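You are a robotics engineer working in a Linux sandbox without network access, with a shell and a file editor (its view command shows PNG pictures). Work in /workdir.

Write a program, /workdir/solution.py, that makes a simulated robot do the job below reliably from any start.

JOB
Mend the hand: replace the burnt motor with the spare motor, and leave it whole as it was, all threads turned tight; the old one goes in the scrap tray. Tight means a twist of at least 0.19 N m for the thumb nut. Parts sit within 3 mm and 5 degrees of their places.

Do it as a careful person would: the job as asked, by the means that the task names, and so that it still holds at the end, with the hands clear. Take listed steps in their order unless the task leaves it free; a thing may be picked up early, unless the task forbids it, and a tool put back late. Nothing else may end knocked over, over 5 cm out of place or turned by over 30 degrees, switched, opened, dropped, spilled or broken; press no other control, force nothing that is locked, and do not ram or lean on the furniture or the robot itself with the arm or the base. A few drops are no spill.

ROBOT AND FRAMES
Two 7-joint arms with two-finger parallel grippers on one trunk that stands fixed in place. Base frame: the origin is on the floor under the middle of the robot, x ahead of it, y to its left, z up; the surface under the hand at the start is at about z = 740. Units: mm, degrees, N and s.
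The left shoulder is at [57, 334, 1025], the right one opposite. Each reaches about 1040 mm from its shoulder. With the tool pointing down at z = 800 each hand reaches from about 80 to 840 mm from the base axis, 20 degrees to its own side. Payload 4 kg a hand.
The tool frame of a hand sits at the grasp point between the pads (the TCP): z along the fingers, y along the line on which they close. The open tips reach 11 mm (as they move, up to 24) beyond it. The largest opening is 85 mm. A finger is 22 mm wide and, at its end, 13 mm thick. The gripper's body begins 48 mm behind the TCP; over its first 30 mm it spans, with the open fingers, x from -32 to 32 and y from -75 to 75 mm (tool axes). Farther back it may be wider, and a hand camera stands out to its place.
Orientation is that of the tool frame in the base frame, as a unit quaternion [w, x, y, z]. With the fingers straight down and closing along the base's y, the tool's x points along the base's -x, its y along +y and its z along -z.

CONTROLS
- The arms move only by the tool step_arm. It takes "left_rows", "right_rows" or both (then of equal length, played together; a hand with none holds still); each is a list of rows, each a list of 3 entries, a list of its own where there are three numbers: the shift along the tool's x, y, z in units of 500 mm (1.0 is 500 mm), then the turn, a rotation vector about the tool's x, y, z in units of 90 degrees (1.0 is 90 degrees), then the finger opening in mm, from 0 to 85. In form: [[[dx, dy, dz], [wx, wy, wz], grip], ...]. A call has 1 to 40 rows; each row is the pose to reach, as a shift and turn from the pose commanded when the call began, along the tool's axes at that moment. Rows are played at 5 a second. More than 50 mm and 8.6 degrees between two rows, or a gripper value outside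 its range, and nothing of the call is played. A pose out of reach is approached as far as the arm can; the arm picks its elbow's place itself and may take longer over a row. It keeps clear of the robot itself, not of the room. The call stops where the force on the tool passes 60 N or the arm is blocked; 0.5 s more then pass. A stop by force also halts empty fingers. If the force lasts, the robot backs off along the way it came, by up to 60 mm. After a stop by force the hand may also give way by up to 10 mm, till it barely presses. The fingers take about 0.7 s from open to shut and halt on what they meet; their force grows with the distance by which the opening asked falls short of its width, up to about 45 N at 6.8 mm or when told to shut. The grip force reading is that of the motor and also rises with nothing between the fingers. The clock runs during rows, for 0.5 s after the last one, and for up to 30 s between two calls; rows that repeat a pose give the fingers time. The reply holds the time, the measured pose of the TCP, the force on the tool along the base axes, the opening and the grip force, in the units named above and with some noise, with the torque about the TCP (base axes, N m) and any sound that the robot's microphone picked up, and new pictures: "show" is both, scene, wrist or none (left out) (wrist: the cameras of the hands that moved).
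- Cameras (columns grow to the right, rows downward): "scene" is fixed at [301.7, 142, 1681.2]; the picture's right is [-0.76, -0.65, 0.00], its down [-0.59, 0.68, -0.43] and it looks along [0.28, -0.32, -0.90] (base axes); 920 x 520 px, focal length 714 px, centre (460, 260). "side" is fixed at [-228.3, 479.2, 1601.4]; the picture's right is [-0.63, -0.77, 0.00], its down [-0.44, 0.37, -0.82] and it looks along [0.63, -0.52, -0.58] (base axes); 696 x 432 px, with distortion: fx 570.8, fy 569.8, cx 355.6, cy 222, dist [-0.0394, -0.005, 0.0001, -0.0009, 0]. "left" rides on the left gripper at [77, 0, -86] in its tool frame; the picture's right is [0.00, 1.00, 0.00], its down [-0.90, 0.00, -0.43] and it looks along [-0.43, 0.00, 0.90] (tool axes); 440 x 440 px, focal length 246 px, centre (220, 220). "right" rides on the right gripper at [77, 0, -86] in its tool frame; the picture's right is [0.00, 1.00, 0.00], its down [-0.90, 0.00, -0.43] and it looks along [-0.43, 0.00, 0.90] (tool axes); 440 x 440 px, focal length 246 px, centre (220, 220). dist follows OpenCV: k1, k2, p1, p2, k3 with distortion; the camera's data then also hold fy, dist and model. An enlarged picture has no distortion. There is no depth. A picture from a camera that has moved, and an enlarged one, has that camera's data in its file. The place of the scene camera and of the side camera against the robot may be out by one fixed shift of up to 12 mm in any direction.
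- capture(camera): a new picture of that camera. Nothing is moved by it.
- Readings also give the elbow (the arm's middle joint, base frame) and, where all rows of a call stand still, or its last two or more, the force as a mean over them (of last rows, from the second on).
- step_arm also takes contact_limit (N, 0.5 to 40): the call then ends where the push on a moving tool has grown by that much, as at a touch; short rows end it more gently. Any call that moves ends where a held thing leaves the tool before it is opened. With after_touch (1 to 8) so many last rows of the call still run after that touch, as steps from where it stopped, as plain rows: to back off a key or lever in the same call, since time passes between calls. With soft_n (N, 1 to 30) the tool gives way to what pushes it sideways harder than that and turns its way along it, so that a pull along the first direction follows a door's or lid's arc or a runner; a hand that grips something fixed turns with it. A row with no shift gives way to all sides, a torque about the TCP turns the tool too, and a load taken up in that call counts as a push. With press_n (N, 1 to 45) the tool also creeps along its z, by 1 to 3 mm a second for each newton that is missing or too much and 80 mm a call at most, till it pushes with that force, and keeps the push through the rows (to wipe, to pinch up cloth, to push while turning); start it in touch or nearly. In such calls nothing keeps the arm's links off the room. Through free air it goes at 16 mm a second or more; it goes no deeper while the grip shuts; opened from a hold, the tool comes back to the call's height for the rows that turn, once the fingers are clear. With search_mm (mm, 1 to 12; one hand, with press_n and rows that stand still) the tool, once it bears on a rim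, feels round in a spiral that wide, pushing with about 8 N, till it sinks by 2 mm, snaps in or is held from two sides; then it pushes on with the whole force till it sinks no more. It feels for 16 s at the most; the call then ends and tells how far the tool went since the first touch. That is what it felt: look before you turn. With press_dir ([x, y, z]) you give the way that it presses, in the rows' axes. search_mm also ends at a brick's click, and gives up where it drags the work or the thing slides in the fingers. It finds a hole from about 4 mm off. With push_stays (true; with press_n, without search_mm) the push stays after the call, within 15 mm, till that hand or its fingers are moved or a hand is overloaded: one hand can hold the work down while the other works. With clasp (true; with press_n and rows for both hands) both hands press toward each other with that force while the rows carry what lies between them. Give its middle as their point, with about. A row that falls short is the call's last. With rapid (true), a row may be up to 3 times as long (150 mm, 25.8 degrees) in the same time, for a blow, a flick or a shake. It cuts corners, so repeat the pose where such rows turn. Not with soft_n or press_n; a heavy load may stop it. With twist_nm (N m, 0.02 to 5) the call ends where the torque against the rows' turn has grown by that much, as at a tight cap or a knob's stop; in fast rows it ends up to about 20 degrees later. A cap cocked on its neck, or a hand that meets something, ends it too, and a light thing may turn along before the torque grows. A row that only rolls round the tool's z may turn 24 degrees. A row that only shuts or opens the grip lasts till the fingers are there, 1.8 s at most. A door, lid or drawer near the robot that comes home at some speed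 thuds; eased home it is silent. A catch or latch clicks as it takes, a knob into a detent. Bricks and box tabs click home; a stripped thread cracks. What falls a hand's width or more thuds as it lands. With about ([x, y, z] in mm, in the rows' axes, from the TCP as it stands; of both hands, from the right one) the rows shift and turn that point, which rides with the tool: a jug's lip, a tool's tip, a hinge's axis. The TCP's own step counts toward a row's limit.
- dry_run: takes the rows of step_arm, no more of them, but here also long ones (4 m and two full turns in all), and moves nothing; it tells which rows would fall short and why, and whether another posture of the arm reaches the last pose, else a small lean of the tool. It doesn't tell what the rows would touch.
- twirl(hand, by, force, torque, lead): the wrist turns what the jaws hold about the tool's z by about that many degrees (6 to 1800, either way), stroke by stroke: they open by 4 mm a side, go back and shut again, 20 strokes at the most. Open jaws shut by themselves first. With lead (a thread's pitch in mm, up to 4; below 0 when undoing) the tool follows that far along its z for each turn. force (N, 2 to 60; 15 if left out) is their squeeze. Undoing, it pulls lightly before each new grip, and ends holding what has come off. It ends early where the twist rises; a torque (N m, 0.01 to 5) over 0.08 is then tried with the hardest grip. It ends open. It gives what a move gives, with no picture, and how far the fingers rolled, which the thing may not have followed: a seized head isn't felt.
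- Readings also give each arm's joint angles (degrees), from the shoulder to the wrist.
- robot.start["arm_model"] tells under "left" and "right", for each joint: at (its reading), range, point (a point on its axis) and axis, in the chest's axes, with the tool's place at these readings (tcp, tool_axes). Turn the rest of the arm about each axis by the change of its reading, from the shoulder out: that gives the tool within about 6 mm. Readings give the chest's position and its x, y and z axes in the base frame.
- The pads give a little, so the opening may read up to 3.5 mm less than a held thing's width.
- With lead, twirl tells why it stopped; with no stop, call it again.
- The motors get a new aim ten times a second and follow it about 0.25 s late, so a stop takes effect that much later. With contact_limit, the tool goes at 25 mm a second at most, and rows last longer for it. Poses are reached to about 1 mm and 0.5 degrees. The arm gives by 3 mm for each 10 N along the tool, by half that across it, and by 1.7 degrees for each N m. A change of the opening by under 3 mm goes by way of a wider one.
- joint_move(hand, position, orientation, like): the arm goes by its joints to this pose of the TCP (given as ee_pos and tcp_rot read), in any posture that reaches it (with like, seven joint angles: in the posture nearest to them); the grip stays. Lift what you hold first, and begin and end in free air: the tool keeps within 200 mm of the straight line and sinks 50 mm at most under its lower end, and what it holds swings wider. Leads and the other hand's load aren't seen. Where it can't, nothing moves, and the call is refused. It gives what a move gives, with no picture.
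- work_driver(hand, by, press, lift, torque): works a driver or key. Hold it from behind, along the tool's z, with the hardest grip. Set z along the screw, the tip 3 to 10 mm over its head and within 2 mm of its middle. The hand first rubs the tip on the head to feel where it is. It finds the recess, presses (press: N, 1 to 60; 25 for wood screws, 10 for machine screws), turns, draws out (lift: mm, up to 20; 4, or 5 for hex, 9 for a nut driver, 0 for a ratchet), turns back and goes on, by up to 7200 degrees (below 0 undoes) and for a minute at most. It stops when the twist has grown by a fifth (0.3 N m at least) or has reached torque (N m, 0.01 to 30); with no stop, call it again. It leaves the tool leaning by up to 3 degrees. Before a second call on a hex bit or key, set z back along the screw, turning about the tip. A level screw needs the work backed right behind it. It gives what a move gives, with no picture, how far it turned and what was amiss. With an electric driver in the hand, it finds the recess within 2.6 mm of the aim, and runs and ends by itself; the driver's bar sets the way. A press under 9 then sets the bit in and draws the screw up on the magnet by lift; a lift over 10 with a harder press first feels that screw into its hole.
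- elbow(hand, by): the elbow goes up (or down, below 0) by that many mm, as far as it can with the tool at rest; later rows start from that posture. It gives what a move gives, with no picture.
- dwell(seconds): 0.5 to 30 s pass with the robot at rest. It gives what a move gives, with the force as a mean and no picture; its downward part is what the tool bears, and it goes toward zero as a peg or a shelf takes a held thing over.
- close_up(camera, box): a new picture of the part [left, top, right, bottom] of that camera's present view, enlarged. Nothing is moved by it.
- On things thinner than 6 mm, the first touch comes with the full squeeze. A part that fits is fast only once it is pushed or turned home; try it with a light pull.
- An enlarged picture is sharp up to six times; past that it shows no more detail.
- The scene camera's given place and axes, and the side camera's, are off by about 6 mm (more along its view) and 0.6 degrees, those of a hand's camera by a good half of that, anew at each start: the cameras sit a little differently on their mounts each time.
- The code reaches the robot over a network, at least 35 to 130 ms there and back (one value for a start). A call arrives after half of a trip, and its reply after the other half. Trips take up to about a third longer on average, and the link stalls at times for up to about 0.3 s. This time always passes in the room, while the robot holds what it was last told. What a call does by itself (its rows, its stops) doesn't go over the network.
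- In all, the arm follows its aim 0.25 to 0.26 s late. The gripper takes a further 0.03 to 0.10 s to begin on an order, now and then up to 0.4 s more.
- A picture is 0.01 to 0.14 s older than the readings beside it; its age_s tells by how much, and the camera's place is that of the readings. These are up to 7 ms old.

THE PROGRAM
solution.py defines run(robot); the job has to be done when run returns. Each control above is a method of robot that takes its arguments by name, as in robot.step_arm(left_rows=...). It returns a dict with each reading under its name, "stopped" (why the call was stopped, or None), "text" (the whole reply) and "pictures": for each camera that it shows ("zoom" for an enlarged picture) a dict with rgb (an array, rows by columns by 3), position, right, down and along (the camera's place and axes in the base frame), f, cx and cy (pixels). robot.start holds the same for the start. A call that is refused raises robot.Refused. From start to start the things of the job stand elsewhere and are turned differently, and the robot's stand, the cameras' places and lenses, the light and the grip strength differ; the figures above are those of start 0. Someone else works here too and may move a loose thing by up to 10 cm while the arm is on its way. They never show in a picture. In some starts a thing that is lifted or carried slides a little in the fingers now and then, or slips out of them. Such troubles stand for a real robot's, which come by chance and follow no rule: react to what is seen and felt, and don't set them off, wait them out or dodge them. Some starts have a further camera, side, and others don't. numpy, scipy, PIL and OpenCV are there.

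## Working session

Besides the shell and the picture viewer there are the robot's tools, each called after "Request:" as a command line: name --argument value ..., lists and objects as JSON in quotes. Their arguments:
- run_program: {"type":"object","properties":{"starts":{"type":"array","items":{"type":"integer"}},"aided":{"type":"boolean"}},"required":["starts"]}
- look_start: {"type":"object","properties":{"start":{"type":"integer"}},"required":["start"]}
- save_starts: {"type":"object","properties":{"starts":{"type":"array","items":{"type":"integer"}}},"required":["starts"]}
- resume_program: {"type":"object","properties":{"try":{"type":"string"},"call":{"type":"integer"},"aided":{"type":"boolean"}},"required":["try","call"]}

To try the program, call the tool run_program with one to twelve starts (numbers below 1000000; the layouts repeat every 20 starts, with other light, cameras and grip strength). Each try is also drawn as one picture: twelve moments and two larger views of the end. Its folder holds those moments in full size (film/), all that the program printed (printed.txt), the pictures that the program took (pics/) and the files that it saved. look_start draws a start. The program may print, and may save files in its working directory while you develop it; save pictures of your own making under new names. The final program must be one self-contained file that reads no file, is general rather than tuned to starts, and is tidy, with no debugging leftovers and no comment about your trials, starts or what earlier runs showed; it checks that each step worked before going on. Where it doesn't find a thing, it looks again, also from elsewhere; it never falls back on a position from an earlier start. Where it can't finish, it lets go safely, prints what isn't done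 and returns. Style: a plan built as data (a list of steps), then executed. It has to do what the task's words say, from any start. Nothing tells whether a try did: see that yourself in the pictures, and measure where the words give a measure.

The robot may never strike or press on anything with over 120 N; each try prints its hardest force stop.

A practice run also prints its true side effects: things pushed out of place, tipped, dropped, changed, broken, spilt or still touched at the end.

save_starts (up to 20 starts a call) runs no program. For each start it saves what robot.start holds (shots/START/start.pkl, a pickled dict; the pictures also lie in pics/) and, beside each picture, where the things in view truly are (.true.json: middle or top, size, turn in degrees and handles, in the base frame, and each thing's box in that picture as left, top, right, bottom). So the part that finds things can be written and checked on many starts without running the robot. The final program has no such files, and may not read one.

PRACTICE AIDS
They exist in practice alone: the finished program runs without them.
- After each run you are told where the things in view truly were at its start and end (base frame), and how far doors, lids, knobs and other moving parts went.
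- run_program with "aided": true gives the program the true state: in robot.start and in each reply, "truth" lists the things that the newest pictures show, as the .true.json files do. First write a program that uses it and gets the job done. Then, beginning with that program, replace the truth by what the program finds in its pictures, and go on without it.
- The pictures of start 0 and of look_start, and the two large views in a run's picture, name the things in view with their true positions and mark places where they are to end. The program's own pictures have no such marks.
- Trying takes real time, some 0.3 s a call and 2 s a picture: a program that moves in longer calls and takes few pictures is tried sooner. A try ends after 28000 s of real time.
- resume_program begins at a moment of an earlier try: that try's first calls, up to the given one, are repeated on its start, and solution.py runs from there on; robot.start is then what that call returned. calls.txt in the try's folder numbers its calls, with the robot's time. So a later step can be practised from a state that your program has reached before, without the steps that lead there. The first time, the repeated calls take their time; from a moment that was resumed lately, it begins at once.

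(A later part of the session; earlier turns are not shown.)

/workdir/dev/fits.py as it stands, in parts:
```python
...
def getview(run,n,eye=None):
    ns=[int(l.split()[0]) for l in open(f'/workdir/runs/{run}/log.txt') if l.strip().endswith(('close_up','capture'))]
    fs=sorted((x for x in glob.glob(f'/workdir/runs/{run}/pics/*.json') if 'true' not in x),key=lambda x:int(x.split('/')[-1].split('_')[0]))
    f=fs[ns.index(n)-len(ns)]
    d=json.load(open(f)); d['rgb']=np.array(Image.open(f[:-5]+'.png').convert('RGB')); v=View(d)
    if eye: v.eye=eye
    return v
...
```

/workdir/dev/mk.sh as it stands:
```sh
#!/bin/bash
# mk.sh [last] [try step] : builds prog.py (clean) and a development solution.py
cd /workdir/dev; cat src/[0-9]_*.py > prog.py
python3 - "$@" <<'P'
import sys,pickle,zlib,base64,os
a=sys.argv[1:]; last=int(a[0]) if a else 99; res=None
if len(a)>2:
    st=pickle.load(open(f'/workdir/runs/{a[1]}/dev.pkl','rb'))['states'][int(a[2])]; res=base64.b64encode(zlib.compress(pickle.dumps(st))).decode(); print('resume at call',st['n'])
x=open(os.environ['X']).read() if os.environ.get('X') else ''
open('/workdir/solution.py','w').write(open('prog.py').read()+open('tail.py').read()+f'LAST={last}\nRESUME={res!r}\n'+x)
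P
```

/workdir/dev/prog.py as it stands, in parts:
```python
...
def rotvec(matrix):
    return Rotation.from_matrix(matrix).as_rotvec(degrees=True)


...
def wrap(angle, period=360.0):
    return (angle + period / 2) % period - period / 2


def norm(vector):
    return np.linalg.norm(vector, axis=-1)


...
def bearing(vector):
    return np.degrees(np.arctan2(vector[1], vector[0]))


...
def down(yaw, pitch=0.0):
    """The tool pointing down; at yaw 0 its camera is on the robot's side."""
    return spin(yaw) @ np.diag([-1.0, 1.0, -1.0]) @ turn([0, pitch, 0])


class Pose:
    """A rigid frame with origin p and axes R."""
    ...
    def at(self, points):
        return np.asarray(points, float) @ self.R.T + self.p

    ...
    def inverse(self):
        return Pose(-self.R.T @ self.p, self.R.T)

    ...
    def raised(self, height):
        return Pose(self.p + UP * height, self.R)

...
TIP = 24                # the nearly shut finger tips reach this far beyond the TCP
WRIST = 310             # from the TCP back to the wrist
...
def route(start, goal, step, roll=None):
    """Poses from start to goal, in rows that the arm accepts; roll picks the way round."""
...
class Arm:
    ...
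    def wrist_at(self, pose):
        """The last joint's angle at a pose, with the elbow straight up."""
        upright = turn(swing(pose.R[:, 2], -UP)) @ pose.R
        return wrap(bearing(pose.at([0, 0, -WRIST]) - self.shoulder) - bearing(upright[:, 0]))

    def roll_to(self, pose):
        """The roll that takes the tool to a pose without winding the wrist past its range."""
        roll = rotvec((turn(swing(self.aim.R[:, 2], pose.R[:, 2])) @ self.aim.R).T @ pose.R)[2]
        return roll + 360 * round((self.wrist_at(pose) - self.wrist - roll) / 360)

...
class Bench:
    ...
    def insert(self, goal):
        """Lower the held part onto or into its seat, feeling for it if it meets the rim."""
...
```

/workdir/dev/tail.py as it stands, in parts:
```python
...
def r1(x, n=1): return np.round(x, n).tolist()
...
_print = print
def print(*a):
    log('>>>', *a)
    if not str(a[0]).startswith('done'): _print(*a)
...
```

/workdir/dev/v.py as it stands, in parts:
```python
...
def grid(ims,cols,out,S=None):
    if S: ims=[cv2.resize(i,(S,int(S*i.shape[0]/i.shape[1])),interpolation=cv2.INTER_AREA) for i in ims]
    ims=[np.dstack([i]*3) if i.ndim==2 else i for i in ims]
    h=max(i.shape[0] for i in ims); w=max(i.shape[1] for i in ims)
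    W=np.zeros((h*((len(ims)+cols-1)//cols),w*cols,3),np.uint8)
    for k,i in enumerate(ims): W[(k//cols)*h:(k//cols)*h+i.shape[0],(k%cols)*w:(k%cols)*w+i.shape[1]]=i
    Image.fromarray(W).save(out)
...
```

View /tmp/a.png

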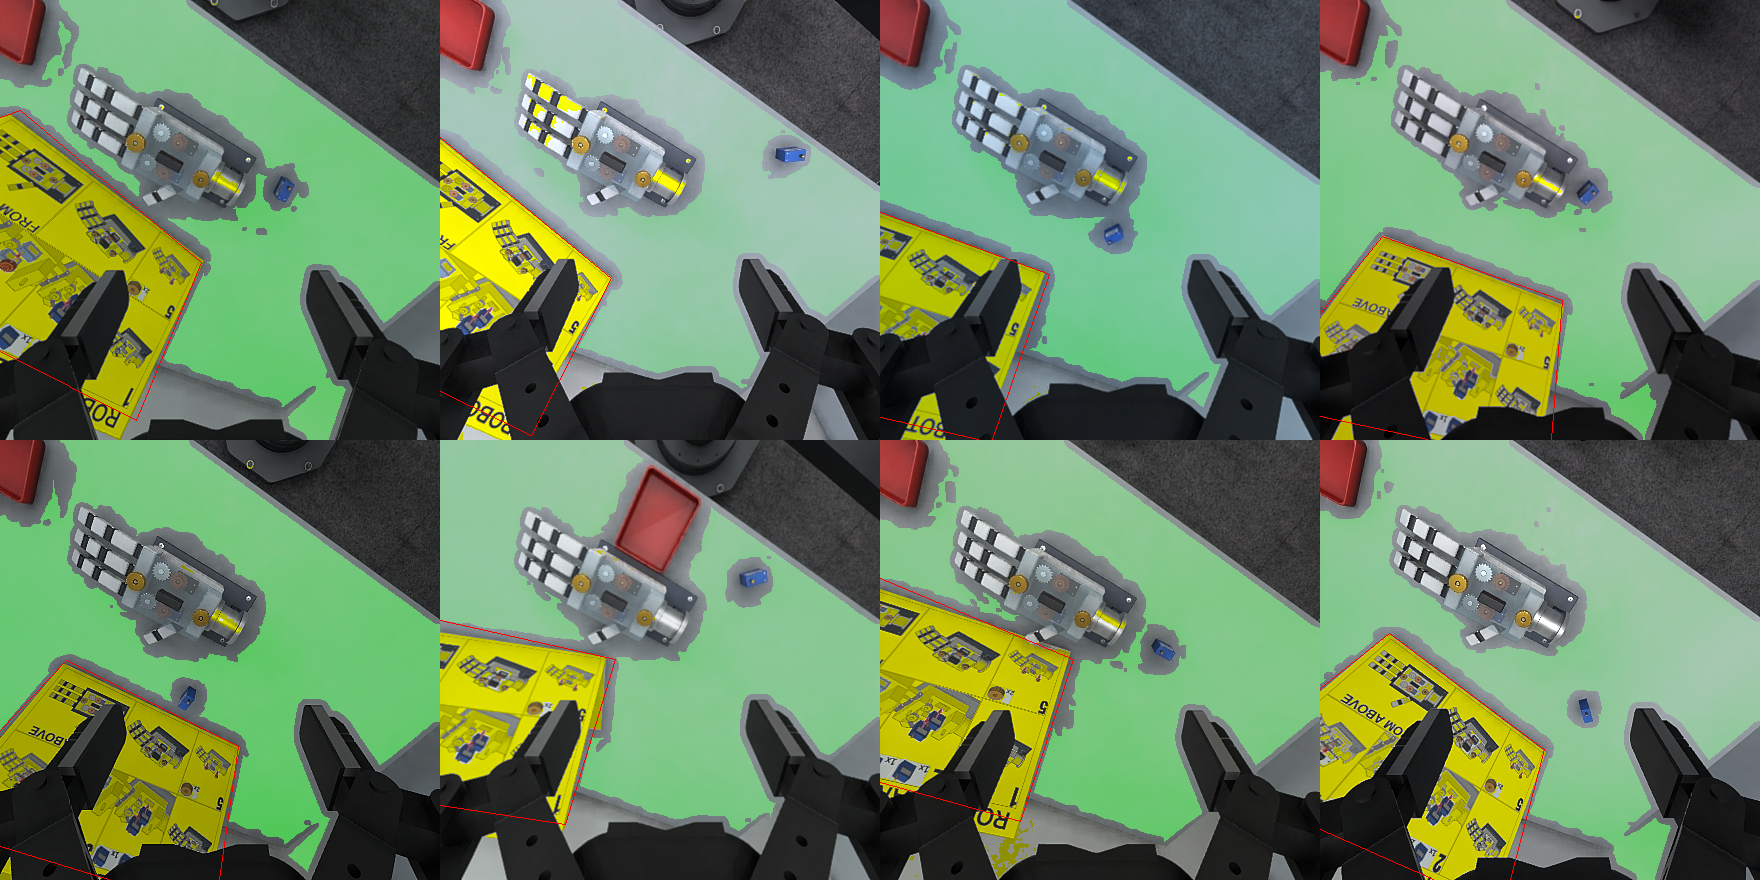

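```bash
cd /workdir/dev && echo $PYTHONPATH && python3 - <<'P'
import sys; sys.path.insert(0,'.')
from fits import *
ims=[getview('015_start24',n).rgb.astype(np.uint8) for n in (130,132,137,141,201,207,211,219)]
grid(ims,4,'/tmp/a.png',440)
P
```

```text
(no output)
```

View /tmp/a.png

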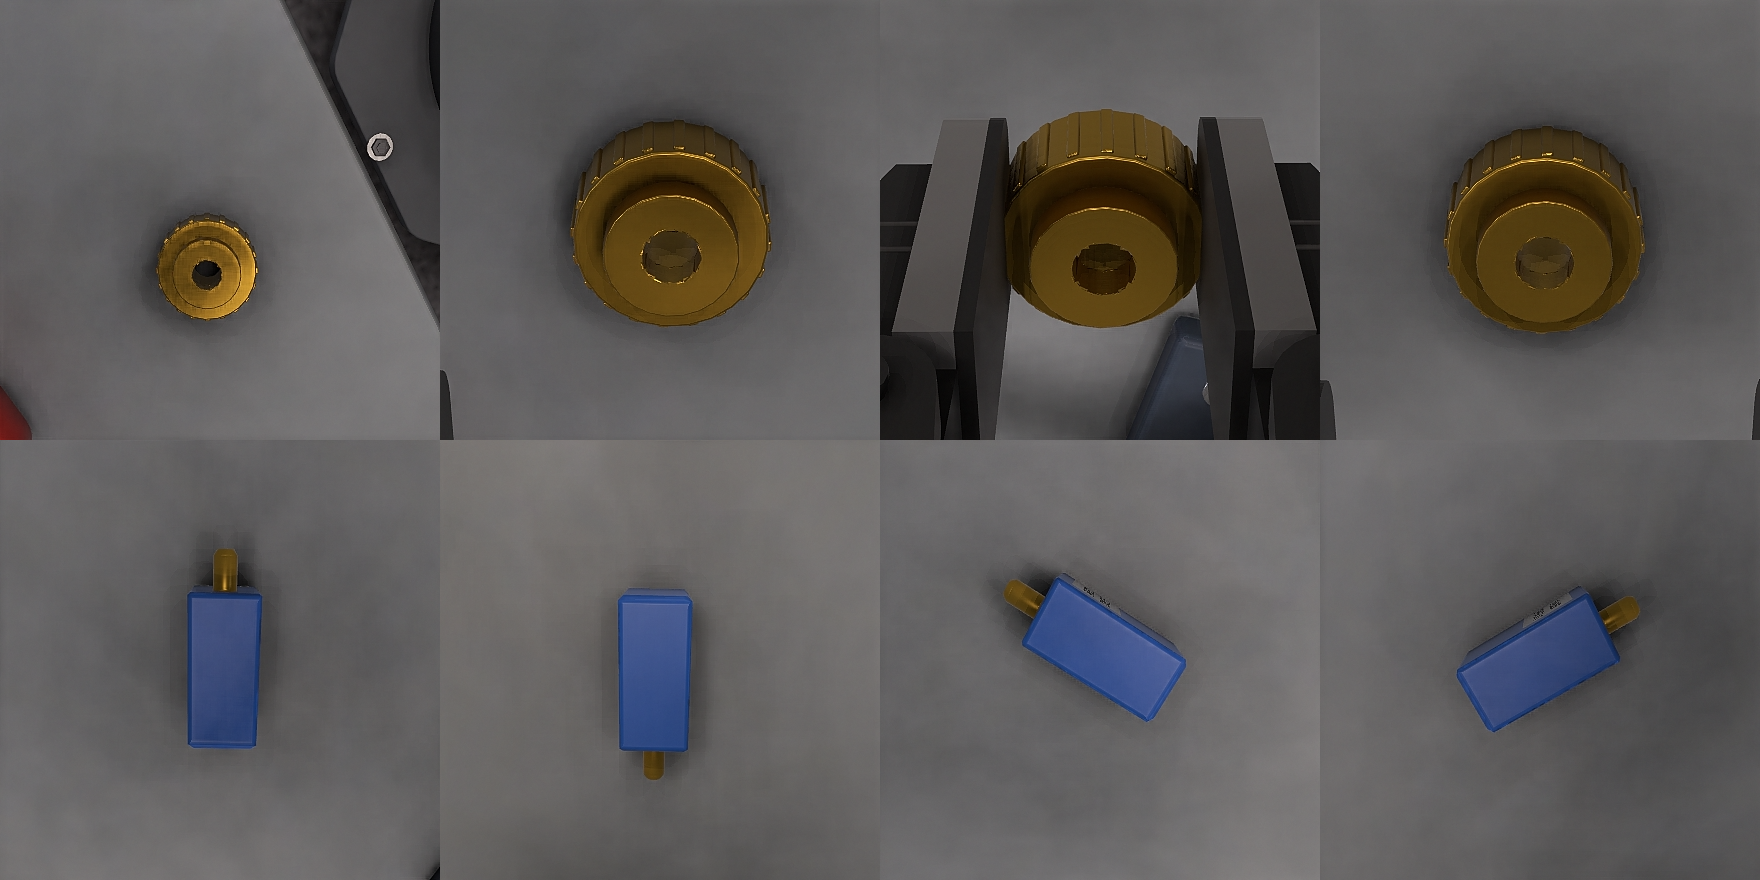

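```bash
cd /workdir/runs && for r in 013_start21 013_start22 015_start29 015_start30 015_start31; do echo == $r; awk '/slipped/{print p2; print p1; f=1} f&&/match/{print; f=0} {p2=p1; p1=$0}' $r/log.txt | cut -c1-210; done
```

```text
== 013_start21
214 438.9 fit/fetch/take/jaws 1 [686.7, 384.2, 770.0] y-90.2 l0.3 q -60.1 F [-0.1, 1.0, 1.0] T -0.01 w 14.2 47.6 
215 442.1 fit/fetch/lift/move 13 [687.0, 385.2, 820.4] y-90.2 l0.3 q -61.2 F [0.0, -0.7, -0.5] T 0.04 w 0.0 36.8 
   match black guess ([687.6, 386.2, 739.7], 84.0, 0.0) -> ([687.4, 386.0, 739.9], 89.0, 0.0) 0.62
== 013_start22
75 142.6 set_aside/take_off/lift/move 5 [540.1, 155.9, 890.9] y-45.5 l0.5 q -115.4 F [0.5, -0.3, -0.3] T -0.01 w 23.0 45.9 
76 144.6 set_aside/park/set_down/travel 4 [410.6, 170.7, 854.6] y-45.5 l0.4 q -108.5 F [0.6, 0.2, -0.5] T 0.0 w 7.9 2.0 
   match brass guess ([433.3, 168.5, 739.2], 5.7, 0.0) -> ([433.2, 168.7, 739.2], 4.3, 0.0) 0.87
== 015_start29
165 362.9 withdraw/move 23 [543.9, 336.8, 889.1] y29.4 l5.6 q 147.4 F [0.2, 0.3, -1.0] T 0.01 w 14.0 44.0 
166 366.9 let_go/park/set_down/travel 21 [544.4, 358.9, 871.2] y118.5 l5.0 q 78.7 F [1.1, -1.2, 0.5] T 0.0 w 0.0 34.9 heard: thud | stopped in row 13 : the held thing left the tool; the commanded pose is now th
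== 015_start30
75 156.0 set_aside/take_off/lift/move 5 [639.3, 55.7, 890.4] y-50.6 l0.3 q -129.2 F [-0.3, 0.0, -0.7] T 0.03 w 23.3 46.5 
76 158.9 set_aside/park/set_down/travel 6 [509.3, 72.9, 853.8] y-50.7 l0.3 q -116.7 F [-0.1, 0.1, -0.4] T 0.03 w 0.1 38.4 heard: thud | stopped in row 6 : the held thing left the tool; the commanded pose is now
   match brass guess ([533.9, 67.4, 739.7], 1.0, 0.0) -> ([533.8, 67.7, 739.9], 0.3, 0.0) 0.88
   hold [-0.3, 0.0, 31.2] -> [-0.3, 0.0, 31.2] turn [0.0, 0.0, 0.0]
155 350.7 set_aside/park/set_down/creep 20 [749.4, 236.8, 785.9] y90.1 l0.1 q 89.0 F [-0.8, -0.2, 1.1] T 0.0 w 0.0 37.6 stopped in row 12 : TOUCH; the commanded pose now lies on the row's line, as far along as 
   match black guess ([750.5, 235.7, 739.7], 82.4, 0.0) -> ([749.8, 235.6, 739.8], 90.5, 0.0) 0.64
254 522.4 fit/insert/set_down/travel 3 [750.1, 238.1, 887.1] y-89.0 l0.2 q -86.1 F [1.8, 0.7, -0.5] T 0.0 w 13.8 47.8 
255 525.0 fit/insert/set_down/travel 11 [662.9, 57.4, 886.3] y-89.8 l0.3 q -93.7 F [-0.5, -2.1, -0.6] T 0.01 w 0.2 37.5 stopped in row 10 : the held thing left the tool; the commanded pose is now the measured o
   match black guess ([642.5, -51.5, 739.7], 159.3, 0.0) -> None None
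== 015_start31
124 298.4 set_aside/park/set_down/travel 21 [527.7, -68.9, 871.2] y133.9 l0.3 q 19.3 F [0.1, 0.1, 0.2] T 0.01 w 23.3 38.9 
125 302.3 set_aside/park/set_down/travel 17 [482.9, -90.5, 857.4] y15.2 l0.3 q 120.1 F [0.5, 0.2, -1.5] T 0.01 w 0.0 30.3 stopped in row 17 : the held thing left the tool; the commanded pose is now the measured
   match brass guess ([494.3, -83.7, 739.6], 6.4, 0.0) -> ([494.4, -84.0, 739.6], 6.6, 0.0) 0.85
```

```bash
cd /workdir/dev && cat > /tmp/x1.py <<'P'
def extra(bench):
    arm = bench.arm; robot = bench.robot
    m = robot.start['arm_model']['left']; _print('range', m['range'], 'shoulder', r1(arm.shoulder))
    first = True; out = []
    for place in ((400, 250), (550, 330), (700, 250), (450, -50), (720, 0)):
        for lean in (-58, 32):
            row = ''
            for yaw in range(0, 360, 30):
                R = down(yaw, lean); goal = Pose(np.array([*place, 750]) - R[:, 2] * TIP, R)
                if abs(arm.wrist_at(goal)) > 165: row += ' %3d:wr ' % yaw; continue
                poses = route(arm.aim, goal.raised(80), 40, arm.roll_to(goal))
                poses = poses[2::3] + [goal.raised(80), goal]
                steps = [arm.aim.inverse() @ p for p in poses]
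                r = robot.dry_run(left_rows=[[list(s.p / 500), list(rotvec(s.R) / 90), 40] for s in steps])
                out.append((place, lean, yaw, r1(arm.wrist_at(goal), 0), r1(norm(goal.at([0, 0, -WRIST]) - arm.shoulder), 0), r1(wrap(bearing(-R[:, 2]) - bearing(arm.shoulder - goal.p)), 0), 'cam up' if R[2, 0] > 0 else 'cam down', r['text']))
                if first: _print({k: v for k, v in r.items() if k != 'pictures'}); first = False
    open('dry.txt', 'w').write('\n'.join(str(o) for o in out))
P
X=/tmp/x1.py ./mk.sh 0
```

```text
(no output)
```

Request:
run_program --starts '[0]' --aided true

```text
start 0: the program ran to its end; ended at 13 s after 110 calls; force stops 0; side effects: none; picture: runs/016_start0/film.png
truly, at the start (base frame, mm): finger motor middle [614.0, 64.0, 798.0], turned -90.0 degrees; spare motor middle [526.0, -18.0, 764.0], turned -18.0 degrees; drive gear middle [566.0, 55.0, 818.0], turned -90.0 degrees; drive gear middle [614.0, 55.0, 818.0], turned -90.0 degrees; gear guard middle [590.0, 57.0, 838.0], turned -90.0 degrees; thumb nut middle [590.0, 106.0, 838.0], turned -90.0 degrees; thumb nut middle [590.0, 8.0, 838.0], turned -90.0 degrees; burnt motor middle [566.0, 64.0, 798.0], turned -90.0 degrees; scrap tray top [550.0, -250.0, 744.0], turned -90.0 degrees; scrap tray middle [550.0, -250.0, 753.0], turned -90.0 degrees
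truly, at the end (base frame, mm): finger motor middle [614.0, 64.0, 798.0], turned -90.0 degrees; spare motor middle [526.0, -18.0, 764.0], turned -18.0 degrees; drive gear middle [566.0, 55.0, 818.0], turned -90.0 degrees; drive gear middle [614.0, 55.0, 818.0], turned -90.0 degrees; gear guard middle [590.0, 57.0, 838.0], turned -90.0 degrees; thumb nut middle [590.0, 106.0, 838.0], turned -90.0 degrees; thumb nut middle [590.0, 8.0, 838.0], turned -90.0 degrees; burnt motor middle [566.0, 64.0, 798.0], turned -90.0 degrees; scrap tray top [550.0, -250.0, 744.0], turned -90.0 degrees; scrap tray middle [550.0, -250.0, 753.0], turned -90.0 degrees
range [[-175.0, 175.0], [-126.0, 126.0], [-175.0, 175.0], [2.0, 145.0], [-175.0, 175.0], [-117.0, 117.0], [-175.0, 175.0]] shoulder [56.7, 334.3, 1024.5]
{'stopped': None, 'text': 'left hand would fall short: row 2, 3, 4 (row 2: joint 4 at its end (1 is at the shoulder); short by 31.0 mm and 7.0 degrees; no clear posture reaches the last pose from here; it does with the tool turned by [11.0, 21.0, 18.0] degrees about the base axes)', 'left hand would fall short': 'row 2, 3, 4 (row 2: joint 4 at its end (1 is at the shoulder); short by 31.0 mm and 7.0 degrees; no clear posture reaches the last pose from here; it does with the tool turned by [11.0, 21.0, 18.0] degrees about the base axes)', 'truth': [{'name': 'finger motor', 'centre': [614.0, 64.0, 798.0], 'size': [34.0, 18.0, 48.0], 'yaw': -90.0, 'tilt': 0, 'foot_top_z': [774.0, 821.0]}, {'name': 'spare motor', 'centre': [526.0, -18.0, 764.0], 'size': [34.0, 18.0, 48.0], 'yaw': -18.0, 'tilt': 0, 'foot_top_z': [740.0, 787.0]}, {'name': 'drive gear', 'centre': [566.0, 55.0, 818.0], 'size': [25.0, 24.0, 12.0], 'yaw': -90.0, 'tilt': 0, 'foot_top_z': [812.0, 824.0]}, {'name': 'drive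 gear', 'centre': [614.0, 55.0, 818.0], 'size': [25.0, 24.0, 12.0], 'yaw': -90.0, 'tilt': 0, 'foot_top_z': [812.0, 824.0]}, {'name': 'gear guard', 'centre': [590.0, 57.0, 838.0], 'size': [122.0, 84.0, 22.0], 'yaw': -90.0, 'tilt': 0, 'foot_top_z': [827.0, 849.0]}, {'name': 'thumb nut', 'centre': [590.0, 106.0, 838.0], 'size': [23.0, 22.0, 14.0], 'yaw': -90.0, 'tilt': 0, 'foot_top_z': [831.0, 845.0]}, {'name': 'thumb nut', 'centre': [590.0, 8.0, 838.0], 'size': [23.0, 22.0, 14.0], 'yaw': -90.0, 'tilt': 0, 'foot_top_z': [831.0, 845.0]}, {'name': 'burnt motor', 'centre': [566.0, 64.0, 798.0], 'size': [34.0, 18.0, 48.0], 'yaw': -90.0, 'tilt': 0, 'foot_top_z': [774.0, 821.0]}, {'name': 'scrap tray', 'top': [550.0, -250.0, 744.0], 'size': [112.0, 82.0], 'yaw': -90.0}, {'name': 'scrap tray', 'centre': [550.0, -250.0, 753.0], 'size': [120.0, 90.0, 26.0], 'yaw': -90.0, 'tilt': 0, 'foot_top_z': [740.0, 766.0]}]}
```

```bash
cd /workdir/runs/016_start0 && python3 - <<'P'
import re
rows=[eval(l) for l in open('dry.txt')]
import itertools
for key,g in itertools.groupby(rows,key=lambda r:(r[0],r[1],r[6])):
    print(key)
    for r in sorted(g,key=lambda r:r[5]):
        t=r[7]; 
        t='OK' if 'short' not in t or 'no row' in t else re.sub(r'left hand would fall short: |\(1 is at the shoulder\)|; it does with.*','',t)
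        print('   back-vs-shoulder %5.0f wrist %5.0f d %4.0f'%(r[5],r[3],r[4]),t[:120])
P
```

```text
((400, 250), -58, 'cam down')
   back-vs-shoulder  -167 wrist    -8 d  640 OK
   back-vs-shoulder  -138 wrist   -24 d  599 row 8, 9, 10, 11 (row 8: joint 6, 7 at its end ; short by 8.0 mm and 99.0 degrees; another posture of the arm reaches th
   back-vs-shoulder  -109 wrist   -42 d  520 row 8, 9, 10, 11, 12 (row 8: joint 6, 7 at its end ; short by 7.0 mm and 88.0 degrees; another posture of the arm reache
   back-vs-shoulder   -79 wrist   -60 d  409 row 8, 9, 10, 11, 12, 13 (row 8: joint 6, 7 at its end ; short by 6.0 mm and 79.0 degrees; another posture of the arm re
   back-vs-shoulder   -49 wrist   -81 d  276 row 8, 9, 10, 11, 12, 13, 14, 15 (row 8: joint 6, 7 at its end ; short by 4.0 mm and 68.0 degrees; another posture of th
   back-vs-shoulder   -17 wrist  -120 d  150 row 8, 9, 10, 11, 12, 13, 14, 15, 16 (row 8: joint 6, 7 at its end ; short by 2.0 mm and 57.0 degrees; no clear posture 
   back-vs-shoulder    15 wrist   125 d  142 row 2, 3, 4 (row 2: joint 4 at its end ; short by 31.0 mm and 7.0 degrees; no clear posture reaches the last pose from h
   back-vs-shoulder    46 wrist    83 d  265 OK
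   back-vs-shoulder    77 wrist    61 d  399 OK
   back-vs-shoulder   107 wrist    43 d  512 OK
   back-vs-shoulder   136 wrist    26 d  594 OK
   back-vs-shoulder   165 wrist     9 d  638 OK
((400, 250), 32, 'cam up')
   back-vs-shoulder  -138 wrist   150 d  497 OK
   back-vs-shoulder  -108 wrist   129 d  437 OK
   back-vs-shoulder   -78 wrist   105 d  356 OK
   back-vs-shoulder   -48 wrist    75 d  264 OK
   back-vs-shoulder   -17 wrist    31 d  190 row 7, 8 (row 7: joint 4 at its end ; short by 25.0 mm and 16.0 degrees; no clear posture reaches the last pose from her
   back-vs-shoulder    14 wrist   -27 d  187 row 7, 8, 9 (row 7: joint 4 at its end ; short by 8.0 mm and 6.0 degrees; no clear posture reaches the last pose from he
   back-vs-shoulder    45 wrist   -72 d  257 row 8, 9, 10, 11 (row 8: joint 6, 7 at its end ; short by 5.0 mm and 63.0 degrees; another posture of the arm reaches th
   back-vs-shoulder    76 wrist  -103 d  349 row 8, 9, 10, 11, 12 (row 8: joint 6, 7 at its end ; short by 5.0 mm and 79.0 degrees; another posture of the arm reache
   back-vs-shoulder   106 wrist  -127 d  432 row 8, 9, 10, 11 (row 8: joint 6, 7 at its end ; short by 5.0 mm and 82.0 degrees; another posture of the arm reaches th
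   back-vs-shoulder   135 wrist  -149 d  493 row 8, 9, 10, 11, 12 (row 8: joint 6, 7 at its end ; short by 5.0 mm and 87.0 degrees; another posture of the arm reache
((550, 330), -58, 'cam down')
   back-vs-shoulder  -180 wrist    -0 d  783 row 6, 7, 8, 9, 10 (row 6: joint 6 at its end ; short by 4.0 mm and 3.0 degrees; no clear posture reaches the last pose 
   back-vs-shoulder  -151 wrist   -19 d  758 row 8, 9, 10, 11 (row 8: joint 6, 7 at its end ; short by 15.0 mm and 125.0 degrees; no clear posture reaches the last p
   back-vs-shoulder  -122 wrist   -39 d  686 row 8, 9, 10, 11, 12 (row 8: joint 6, 7 at its end ; short by 12.0 mm and 113.0 degrees; another posture of the arm reac
   back-vs-shoulder   -92 wrist   -61 d  575 row 8, 9, 10, 11, 12, 13 (row 8: joint 7 at its end ; short by 8.0 mm and 105.0 degrees; another posture of the arm reac
   back-vs-shoulder   -62 wrist   -86 d  437 row 8, 9, 10, 11, 12, 13, 14, 15 (row 8: joint 6, 7 at its end ; short by 8.0 mm and 94.0 degrees; another posture of th
   back-vs-shoulder   -31 wrist  -121 d  300 row 8, 9, 10, 11, 12, 13 (row 8: joint 6, 7 at its end ; short by 6.0 mm and 84.0 degrees; another posture of the arm re
   back-vs-shoulder    32 wrist   120 d  304 OK
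   back-vs-shoulder    63 wrist    85 d  442 OK
   back-vs-shoulder    93 wrist    60 d  579 OK
   back-vs-shoulder   122 wrist    39 d  689 OK
   back-vs-shoulder   152 wrist    19 d  759 row 6, 7, 8, 9 (row 6: joint 6 at its end ; short by 12.0 mm and 6.0 degrees; no clear posture reaches the last pose fro
((550, 330), 32, 'cam up')
   back-vs-shoulder  -150 wrist   157 d  652 OK
   back-vs-shoulder  -121 wrist   134 d  601 OK
   back-vs-shoulder   -91 wrist   109 d  523 OK
   back-vs-shoulder   -61 wrist    80 d  431 OK
   back-vs-shoulder   -30 wrist    44 d  350 OK
   back-vs-shoulder     1 wrist    -1 d  316 OK
   back-vs-shoulder    31 wrist   -45 d  353 row 8, 9, 10, 11 (row 8: joint 6, 7 at its end ; short by 10.0 mm and 102.0 degrees; another posture of the arm reaches 
   back-vs-shoulder    62 wrist   -81 d  435 row 8, 9, 10, 11, 12 (row 8: joint 6, 7 at its end ; short by 10.0 mm and 108.0 degrees; another posture of the arm reac
   back-vs-shoulder    92 wrist  -110 d  526 row 8, 9, 10, 11, 12, 13 (row 8: joint 6, 7 at its end ; short by 9.0 mm and 107.0 degrees; another posture of the arm r
   back-vs-shoulder   122 wrist  -135 d  603 row 8, 9, 10, 11, 12, 13, 14 (row 8: joint 6, 7 at its end ; short by 8.0 mm and 109.0 degrees; another posture of the a
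   back-vs-shoulder   151 wrist  -158 d  653 row 8, 9, 10, 11, 12, 13, 14 (row 8: joint 6, 7 at its end ; short by 8.0 mm and 109.0 degrees; another posture of the a
((700, 250), -58, 'cam down')
   back-vs-shoulder  -173 wrist    -5 d  936 row 5, 6, 7, 8, 9, 10 (row 5: joint 6 at its end ; short by 33.0 mm and 17.0 degrees; no clear posture reaches the last 
   back-vs-shoulder  -144 wrist   -26 d  896 row 7, 8, 9, 10, 11 (row 7: joint 6 at its end ; short by 44.0 mm and 24.0 degrees; no clear posture reaches the last po
   back-vs-shoulder  -114 wrist   -48 d  807 row 8, 9, 10, 11, 12 (row 8: joint 7 at its end ; short by 14.0 mm and 123.0 degrees; no clear posture reaches the last 
   back-vs-shoulder   -84 wrist   -73 d  680 row 8, 9, 10, 11, 12, 13 (row 8: joint 7 at its end ; short by 11.0 mm and 114.0 degrees; another posture of the arm rea
   back-vs-shoulder   -54 wrist  -102 d  536 row 8, 9, 10, 11, 12, 13, 14, 15 (row 8: joint 7 at its end ; short by 9.0 mm and 104.0 degrees; another posture of the 
   back-vs-shoulder   -23 wrist  -142 d  414 row 8, 9, 10, 11, 12 (row 8: joint 7 at its end ; short by 7.0 mm and 97.0 degrees; another posture of the arm reaches t
   back-vs-shoulder    39 wrist   120 d  468 OK
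   back-vs-shoulder    69 wrist    87 d  608 OK
   back-vs-shoulder    99 wrist    60 d  747 row 6 (row 6: joint 4 at its end ; short by 46.0 mm and 0.0 degrees; no clear posture reaches the last pose from here
   back-vs-shoulder   129 wrist    37 d  857 row 4, 5, 6, 7 (row 4: joint 6 at its end ; short by 7.0 mm and 2.0 degrees; no clear posture reaches the last pose from
   back-vs-shoulder   158 wrist    16 d  922 row 4, 5, 6, 7, 8, 9 (row 4: joint 6 at its end ; short by 13.0 mm and 5.0 degrees; no clear posture reaches the last po
((700, 250), 32, 'cam up')
   back-vs-shoulder  -143 wrist   150 d  797 row 3, 4, 5 (row 3: joint 6 at its end ; short by 28.0 mm and 3.0 degrees; no clear posture reaches the last pose from h
   back-vs-shoulder  -114 wrist   125 d  735 OK
   back-vs-shoulder   -84 wrist    98 d  650 OK
   back-vs-shoulder   -53 wrist    67 d  559 OK
   back-vs-shoulder   -23 wrist    30 d  490 OK
   back-vs-shoulder     8 wrist   -10 d  474 OK
   back-vs-shoulder    38 wrist   -49 d  520 row 8, 9, 10, 11 (row 8: joint 7 at its end ; short by 15.0 mm and 125.0 degrees; another posture of the arm reaches the
   back-vs-shoulder    69 wrist   -83 d  604 row 8, 9, 10, 11, 12 (row 8: joint 6, 7 at its end ; short by 14.0 mm and 126.0 degrees; another posture of the arm reac
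   back-vs-shoulder    99 wrist  -112 d  694 row 8, 9, 10, 11, 12, 13 (row 8: joint 6, 7 at its end ; short by 13.0 mm and 123.0 degrees; another posture of the arm 
   back-vs-shoulder   128 wrist  -138 d  769 row 8, 9, 10, 11, 12, 13, 14 (row 8: joint 6, 7 at its end ; short by 12.0 mm and 122.0 degrees; no clear posture reache
   back-vs-shoulder   158 wrist  -162 d  815 row 8, 9, 10, 11, 12, 13, 14, 15, 16 (row 8: joint 6, 7 at its end ; short by 11.0 mm and 119.0 degrees; no clear postur
((450, -50), -58, 'cam down')
   back-vs-shoulder  -166 wrist    -9 d  833 row 5, 6, 7, 8, 9 (row 5: joint 6 at its end ; short by 21.0 mm and 9.0 degrees; no clear posture reaches the last pose 
   back-vs-shoulder  -137 wrist   -30 d  784 row 7, 8, 9, 10 (row 7: joint 6 at its end ; short by 28.0 mm and 14.0 degrees; no clear posture reaches the last pose f
   back-vs-shoulder  -108 wrist   -51 d  690 row 8, 9, 10, 11 (row 8: joint 7 at its end ; short by 11.0 mm and 93.0 degrees; another posture of the arm reaches the 
   back-vs-shoulder   -78 wrist   -75 d  561 row 8, 9, 10, 11, 12 (row 8: joint 7 at its end ; short by 8.0 mm and 80.0 degrees; another posture of the arm reaches t
   back-vs-shoulder   -47 wrist  -104 d  418 row 8, 9, 10 (row 8: joint 7 at its end ; short by 6.0 mm and 68.0 degrees; another posture of the arm reaches the last 
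   back-vs-shoulder   -16 wrist  -149 d  304 row 8, 9 (row 8: joint 7 at its end ; short by 4.0 mm and 61.0 degrees; another posture of the arm reaches the last pose
   back-vs-shoulder    15 wrist   151 d  301 OK
   back-vs-shoulder    46 wrist   106 d  411 OK
   back-vs-shoulder    76 wrist    76 d  555 OK
   back-vs-shoulder   106 wrist    52 d  685 OK
   back-vs-shoulder   136 wrist    31 d  781 row 4, 5, 6 (row 4: the arm would meet the other arm; short by 79.0 mm and 22.0 degrees; no clear posture reaches the la
   back-vs-shoulder   165 wrist    10 d  832 row 4, 5, 6, 7 (row 4: the arm would meet the other arm; short by 14.0 mm and 5.0 degrees; no clear posture reaches the 
((450, -50), 32, 'cam up')
   back-vs-shoulder  -137 wrist   146 d  688 OK
   back-vs-shoulder  -107 wrist   122 d  622 OK
   back-vs-shoulder   -77 wrist    94 d  534 OK
   back-vs-shoulder   -47 wrist    62 d  445 OK
   back-vs-shoulder   -16 wrist    23 d  383 OK
   back-vs-shoulder    15 wrist   -21 d  381 OK
   back-vs-shoulder    45 wrist   -61 d  441 OK
   back-vs-shoulder    76 wrist   -93 d  530 row 8, 9, 10, 11 (row 8: joint 6, 7 at its end ; short by 10.0 mm and 77.0 degrees; another posture of the arm reaches t
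   back-vs-shoulder   106 wrist  -120 d  618 row 8, 9, 10, 11, 12 (row 8: joint 6, 7 at its end ; short by 10.0 mm and 87.0 degrees; another posture of the arm reach
   back-vs-shoulder   135 wrist  -145 d  685 row 8, 9, 10, 11, 12, 13 (row 8: joint 6, 7 at its end ; short by 9.0 mm and 85.0 degrees; no clear posture reaches the 
((720, 0), -58, 'cam down')
   back-vs-shoulder  -154 wrist   -19 d 1009 row 4, 5, 6, 7, 8, 9, 10 (row 4: joint 6 at its end ; short by 17.0 mm and 7.0 degrees; no clear posture reaches the las
   back-vs-shoulder  -125 wrist   -42 d  934 row 6, 7, 8, 9, 10, 11 (row 6: joint 6 at its end ; short by 26.0 mm and 12.0 degrees; no clear posture reaches the last
   back-vs-shoulder   -95 wrist   -66 d  816 row 8, 9, 10, 11, 12 (row 8: joint 6 at its end ; short by 38.0 mm and 286.0 degrees; no clear posture reaches the last 
   back-vs-shoulder   -65 wrist   -94 d  672 row 8, 9, 10, 11, 12, 13 (row 8: joint 7 at its end ; short by 11.0 mm and 101.0 degrees; another posture of the arm rea
   back-vs-shoulder   -34 wrist  -130 d  538 row 8, 9, 10, 11, 12, 13 (row 8: joint 7 at its end ; short by 10.0 mm and 93.0 degrees; another posture of the arm reac
   back-vs-shoulder    27 wrist   139 d  515 OK
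   back-vs-shoulder    58 wrist   101 d  641 OK
   back-vs-shoulder    88 wrist    72 d  786 row 3, 4, 5, 6 (row 3: the arm would meet the other arm; short by 6.0 mm and 1.0 degrees; no clear posture reaches the l
   back-vs-shoulder   118 wrist    47 d  912 row 4, 5, 6 (row 4: joint 6 at its end ; short by 93.0 mm and 21.0 degrees; no clear posture reaches the last pose from 
   back-vs-shoulder   148 wrist    24 d  997 row 3, 4, 5, 6, 7 (row 3: joint 6 at its end ; short by 14.0 mm and 4.0 degrees; no clear posture reaches the last pose 
   back-vs-shoulder   177 wrist     2 d 1030 row 4, 5, 6, 7, 8, 9 (row 4: joint 6 at its end ; short by 62.0 mm and 21.0 degrees; no clear posture reaches the last p
((720, 0), 32, 'cam up')
   back-vs-shoulder  -154 wrist   158 d  904 row 3, 4, 5, 6 (row 3: joint 6 at its end ; short by 57.0 mm and 4.0 degrees; no clear posture reaches the last pose fro
   back-vs-shoulder  -124 wrist   133 d  853 row 3, 4, 5, 6 (row 3: joint 4, 6 at its end ; short by 16.0 mm and 1.0 degrees; no clear posture reaches the last pose 
   back-vs-shoulder   -94 wrist   106 d  773 row 4, 5, 6 (row 4: joint 4 at its end ; short by 49.0 mm and 8.0 degrees; no clear posture reaches the last pose from h
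   back-vs-shoulder   -64 wrist    77 d  682 OK
   back-vs-shoulder   -34 wrist    43 d  603 OK
   back-vs-shoulder    -3 wrist     4 d  566 OK
   back-vs-shoulder    27 wrist   -35 d  590 OK
   back-vs-shoulder    58 wrist   -70 d  663 row 8, 9, 10, 11 (row 8: joint 7 at its end ; short by 20.0 mm and 132.0 degrees; another posture of the arm reaches the
   back-vs-shoulder    88 wrist  -100 d  754 row 8, 9, 10, 11, 12 (row 8: joint 6, 7 at its end ; short by 16.0 mm and 130.0 degrees; no clear posture reaches the la
   back-vs-shoulder   118 wrist  -128 d  838 row 8, 9, 10, 11, 12, 13 (row 8: joint 6, 7 at its end ; short by 16.0 mm and 125.0 degrees; no clear posture reaches th
   back-vs-shoulder   147 wrist  -153 d  896 row 8, 9, 10, 11, 12, 13, 14 (row 8: joint 6, 7 at its end ; short by 14.0 mm and 121.0 degrees; no clear posture reache
```

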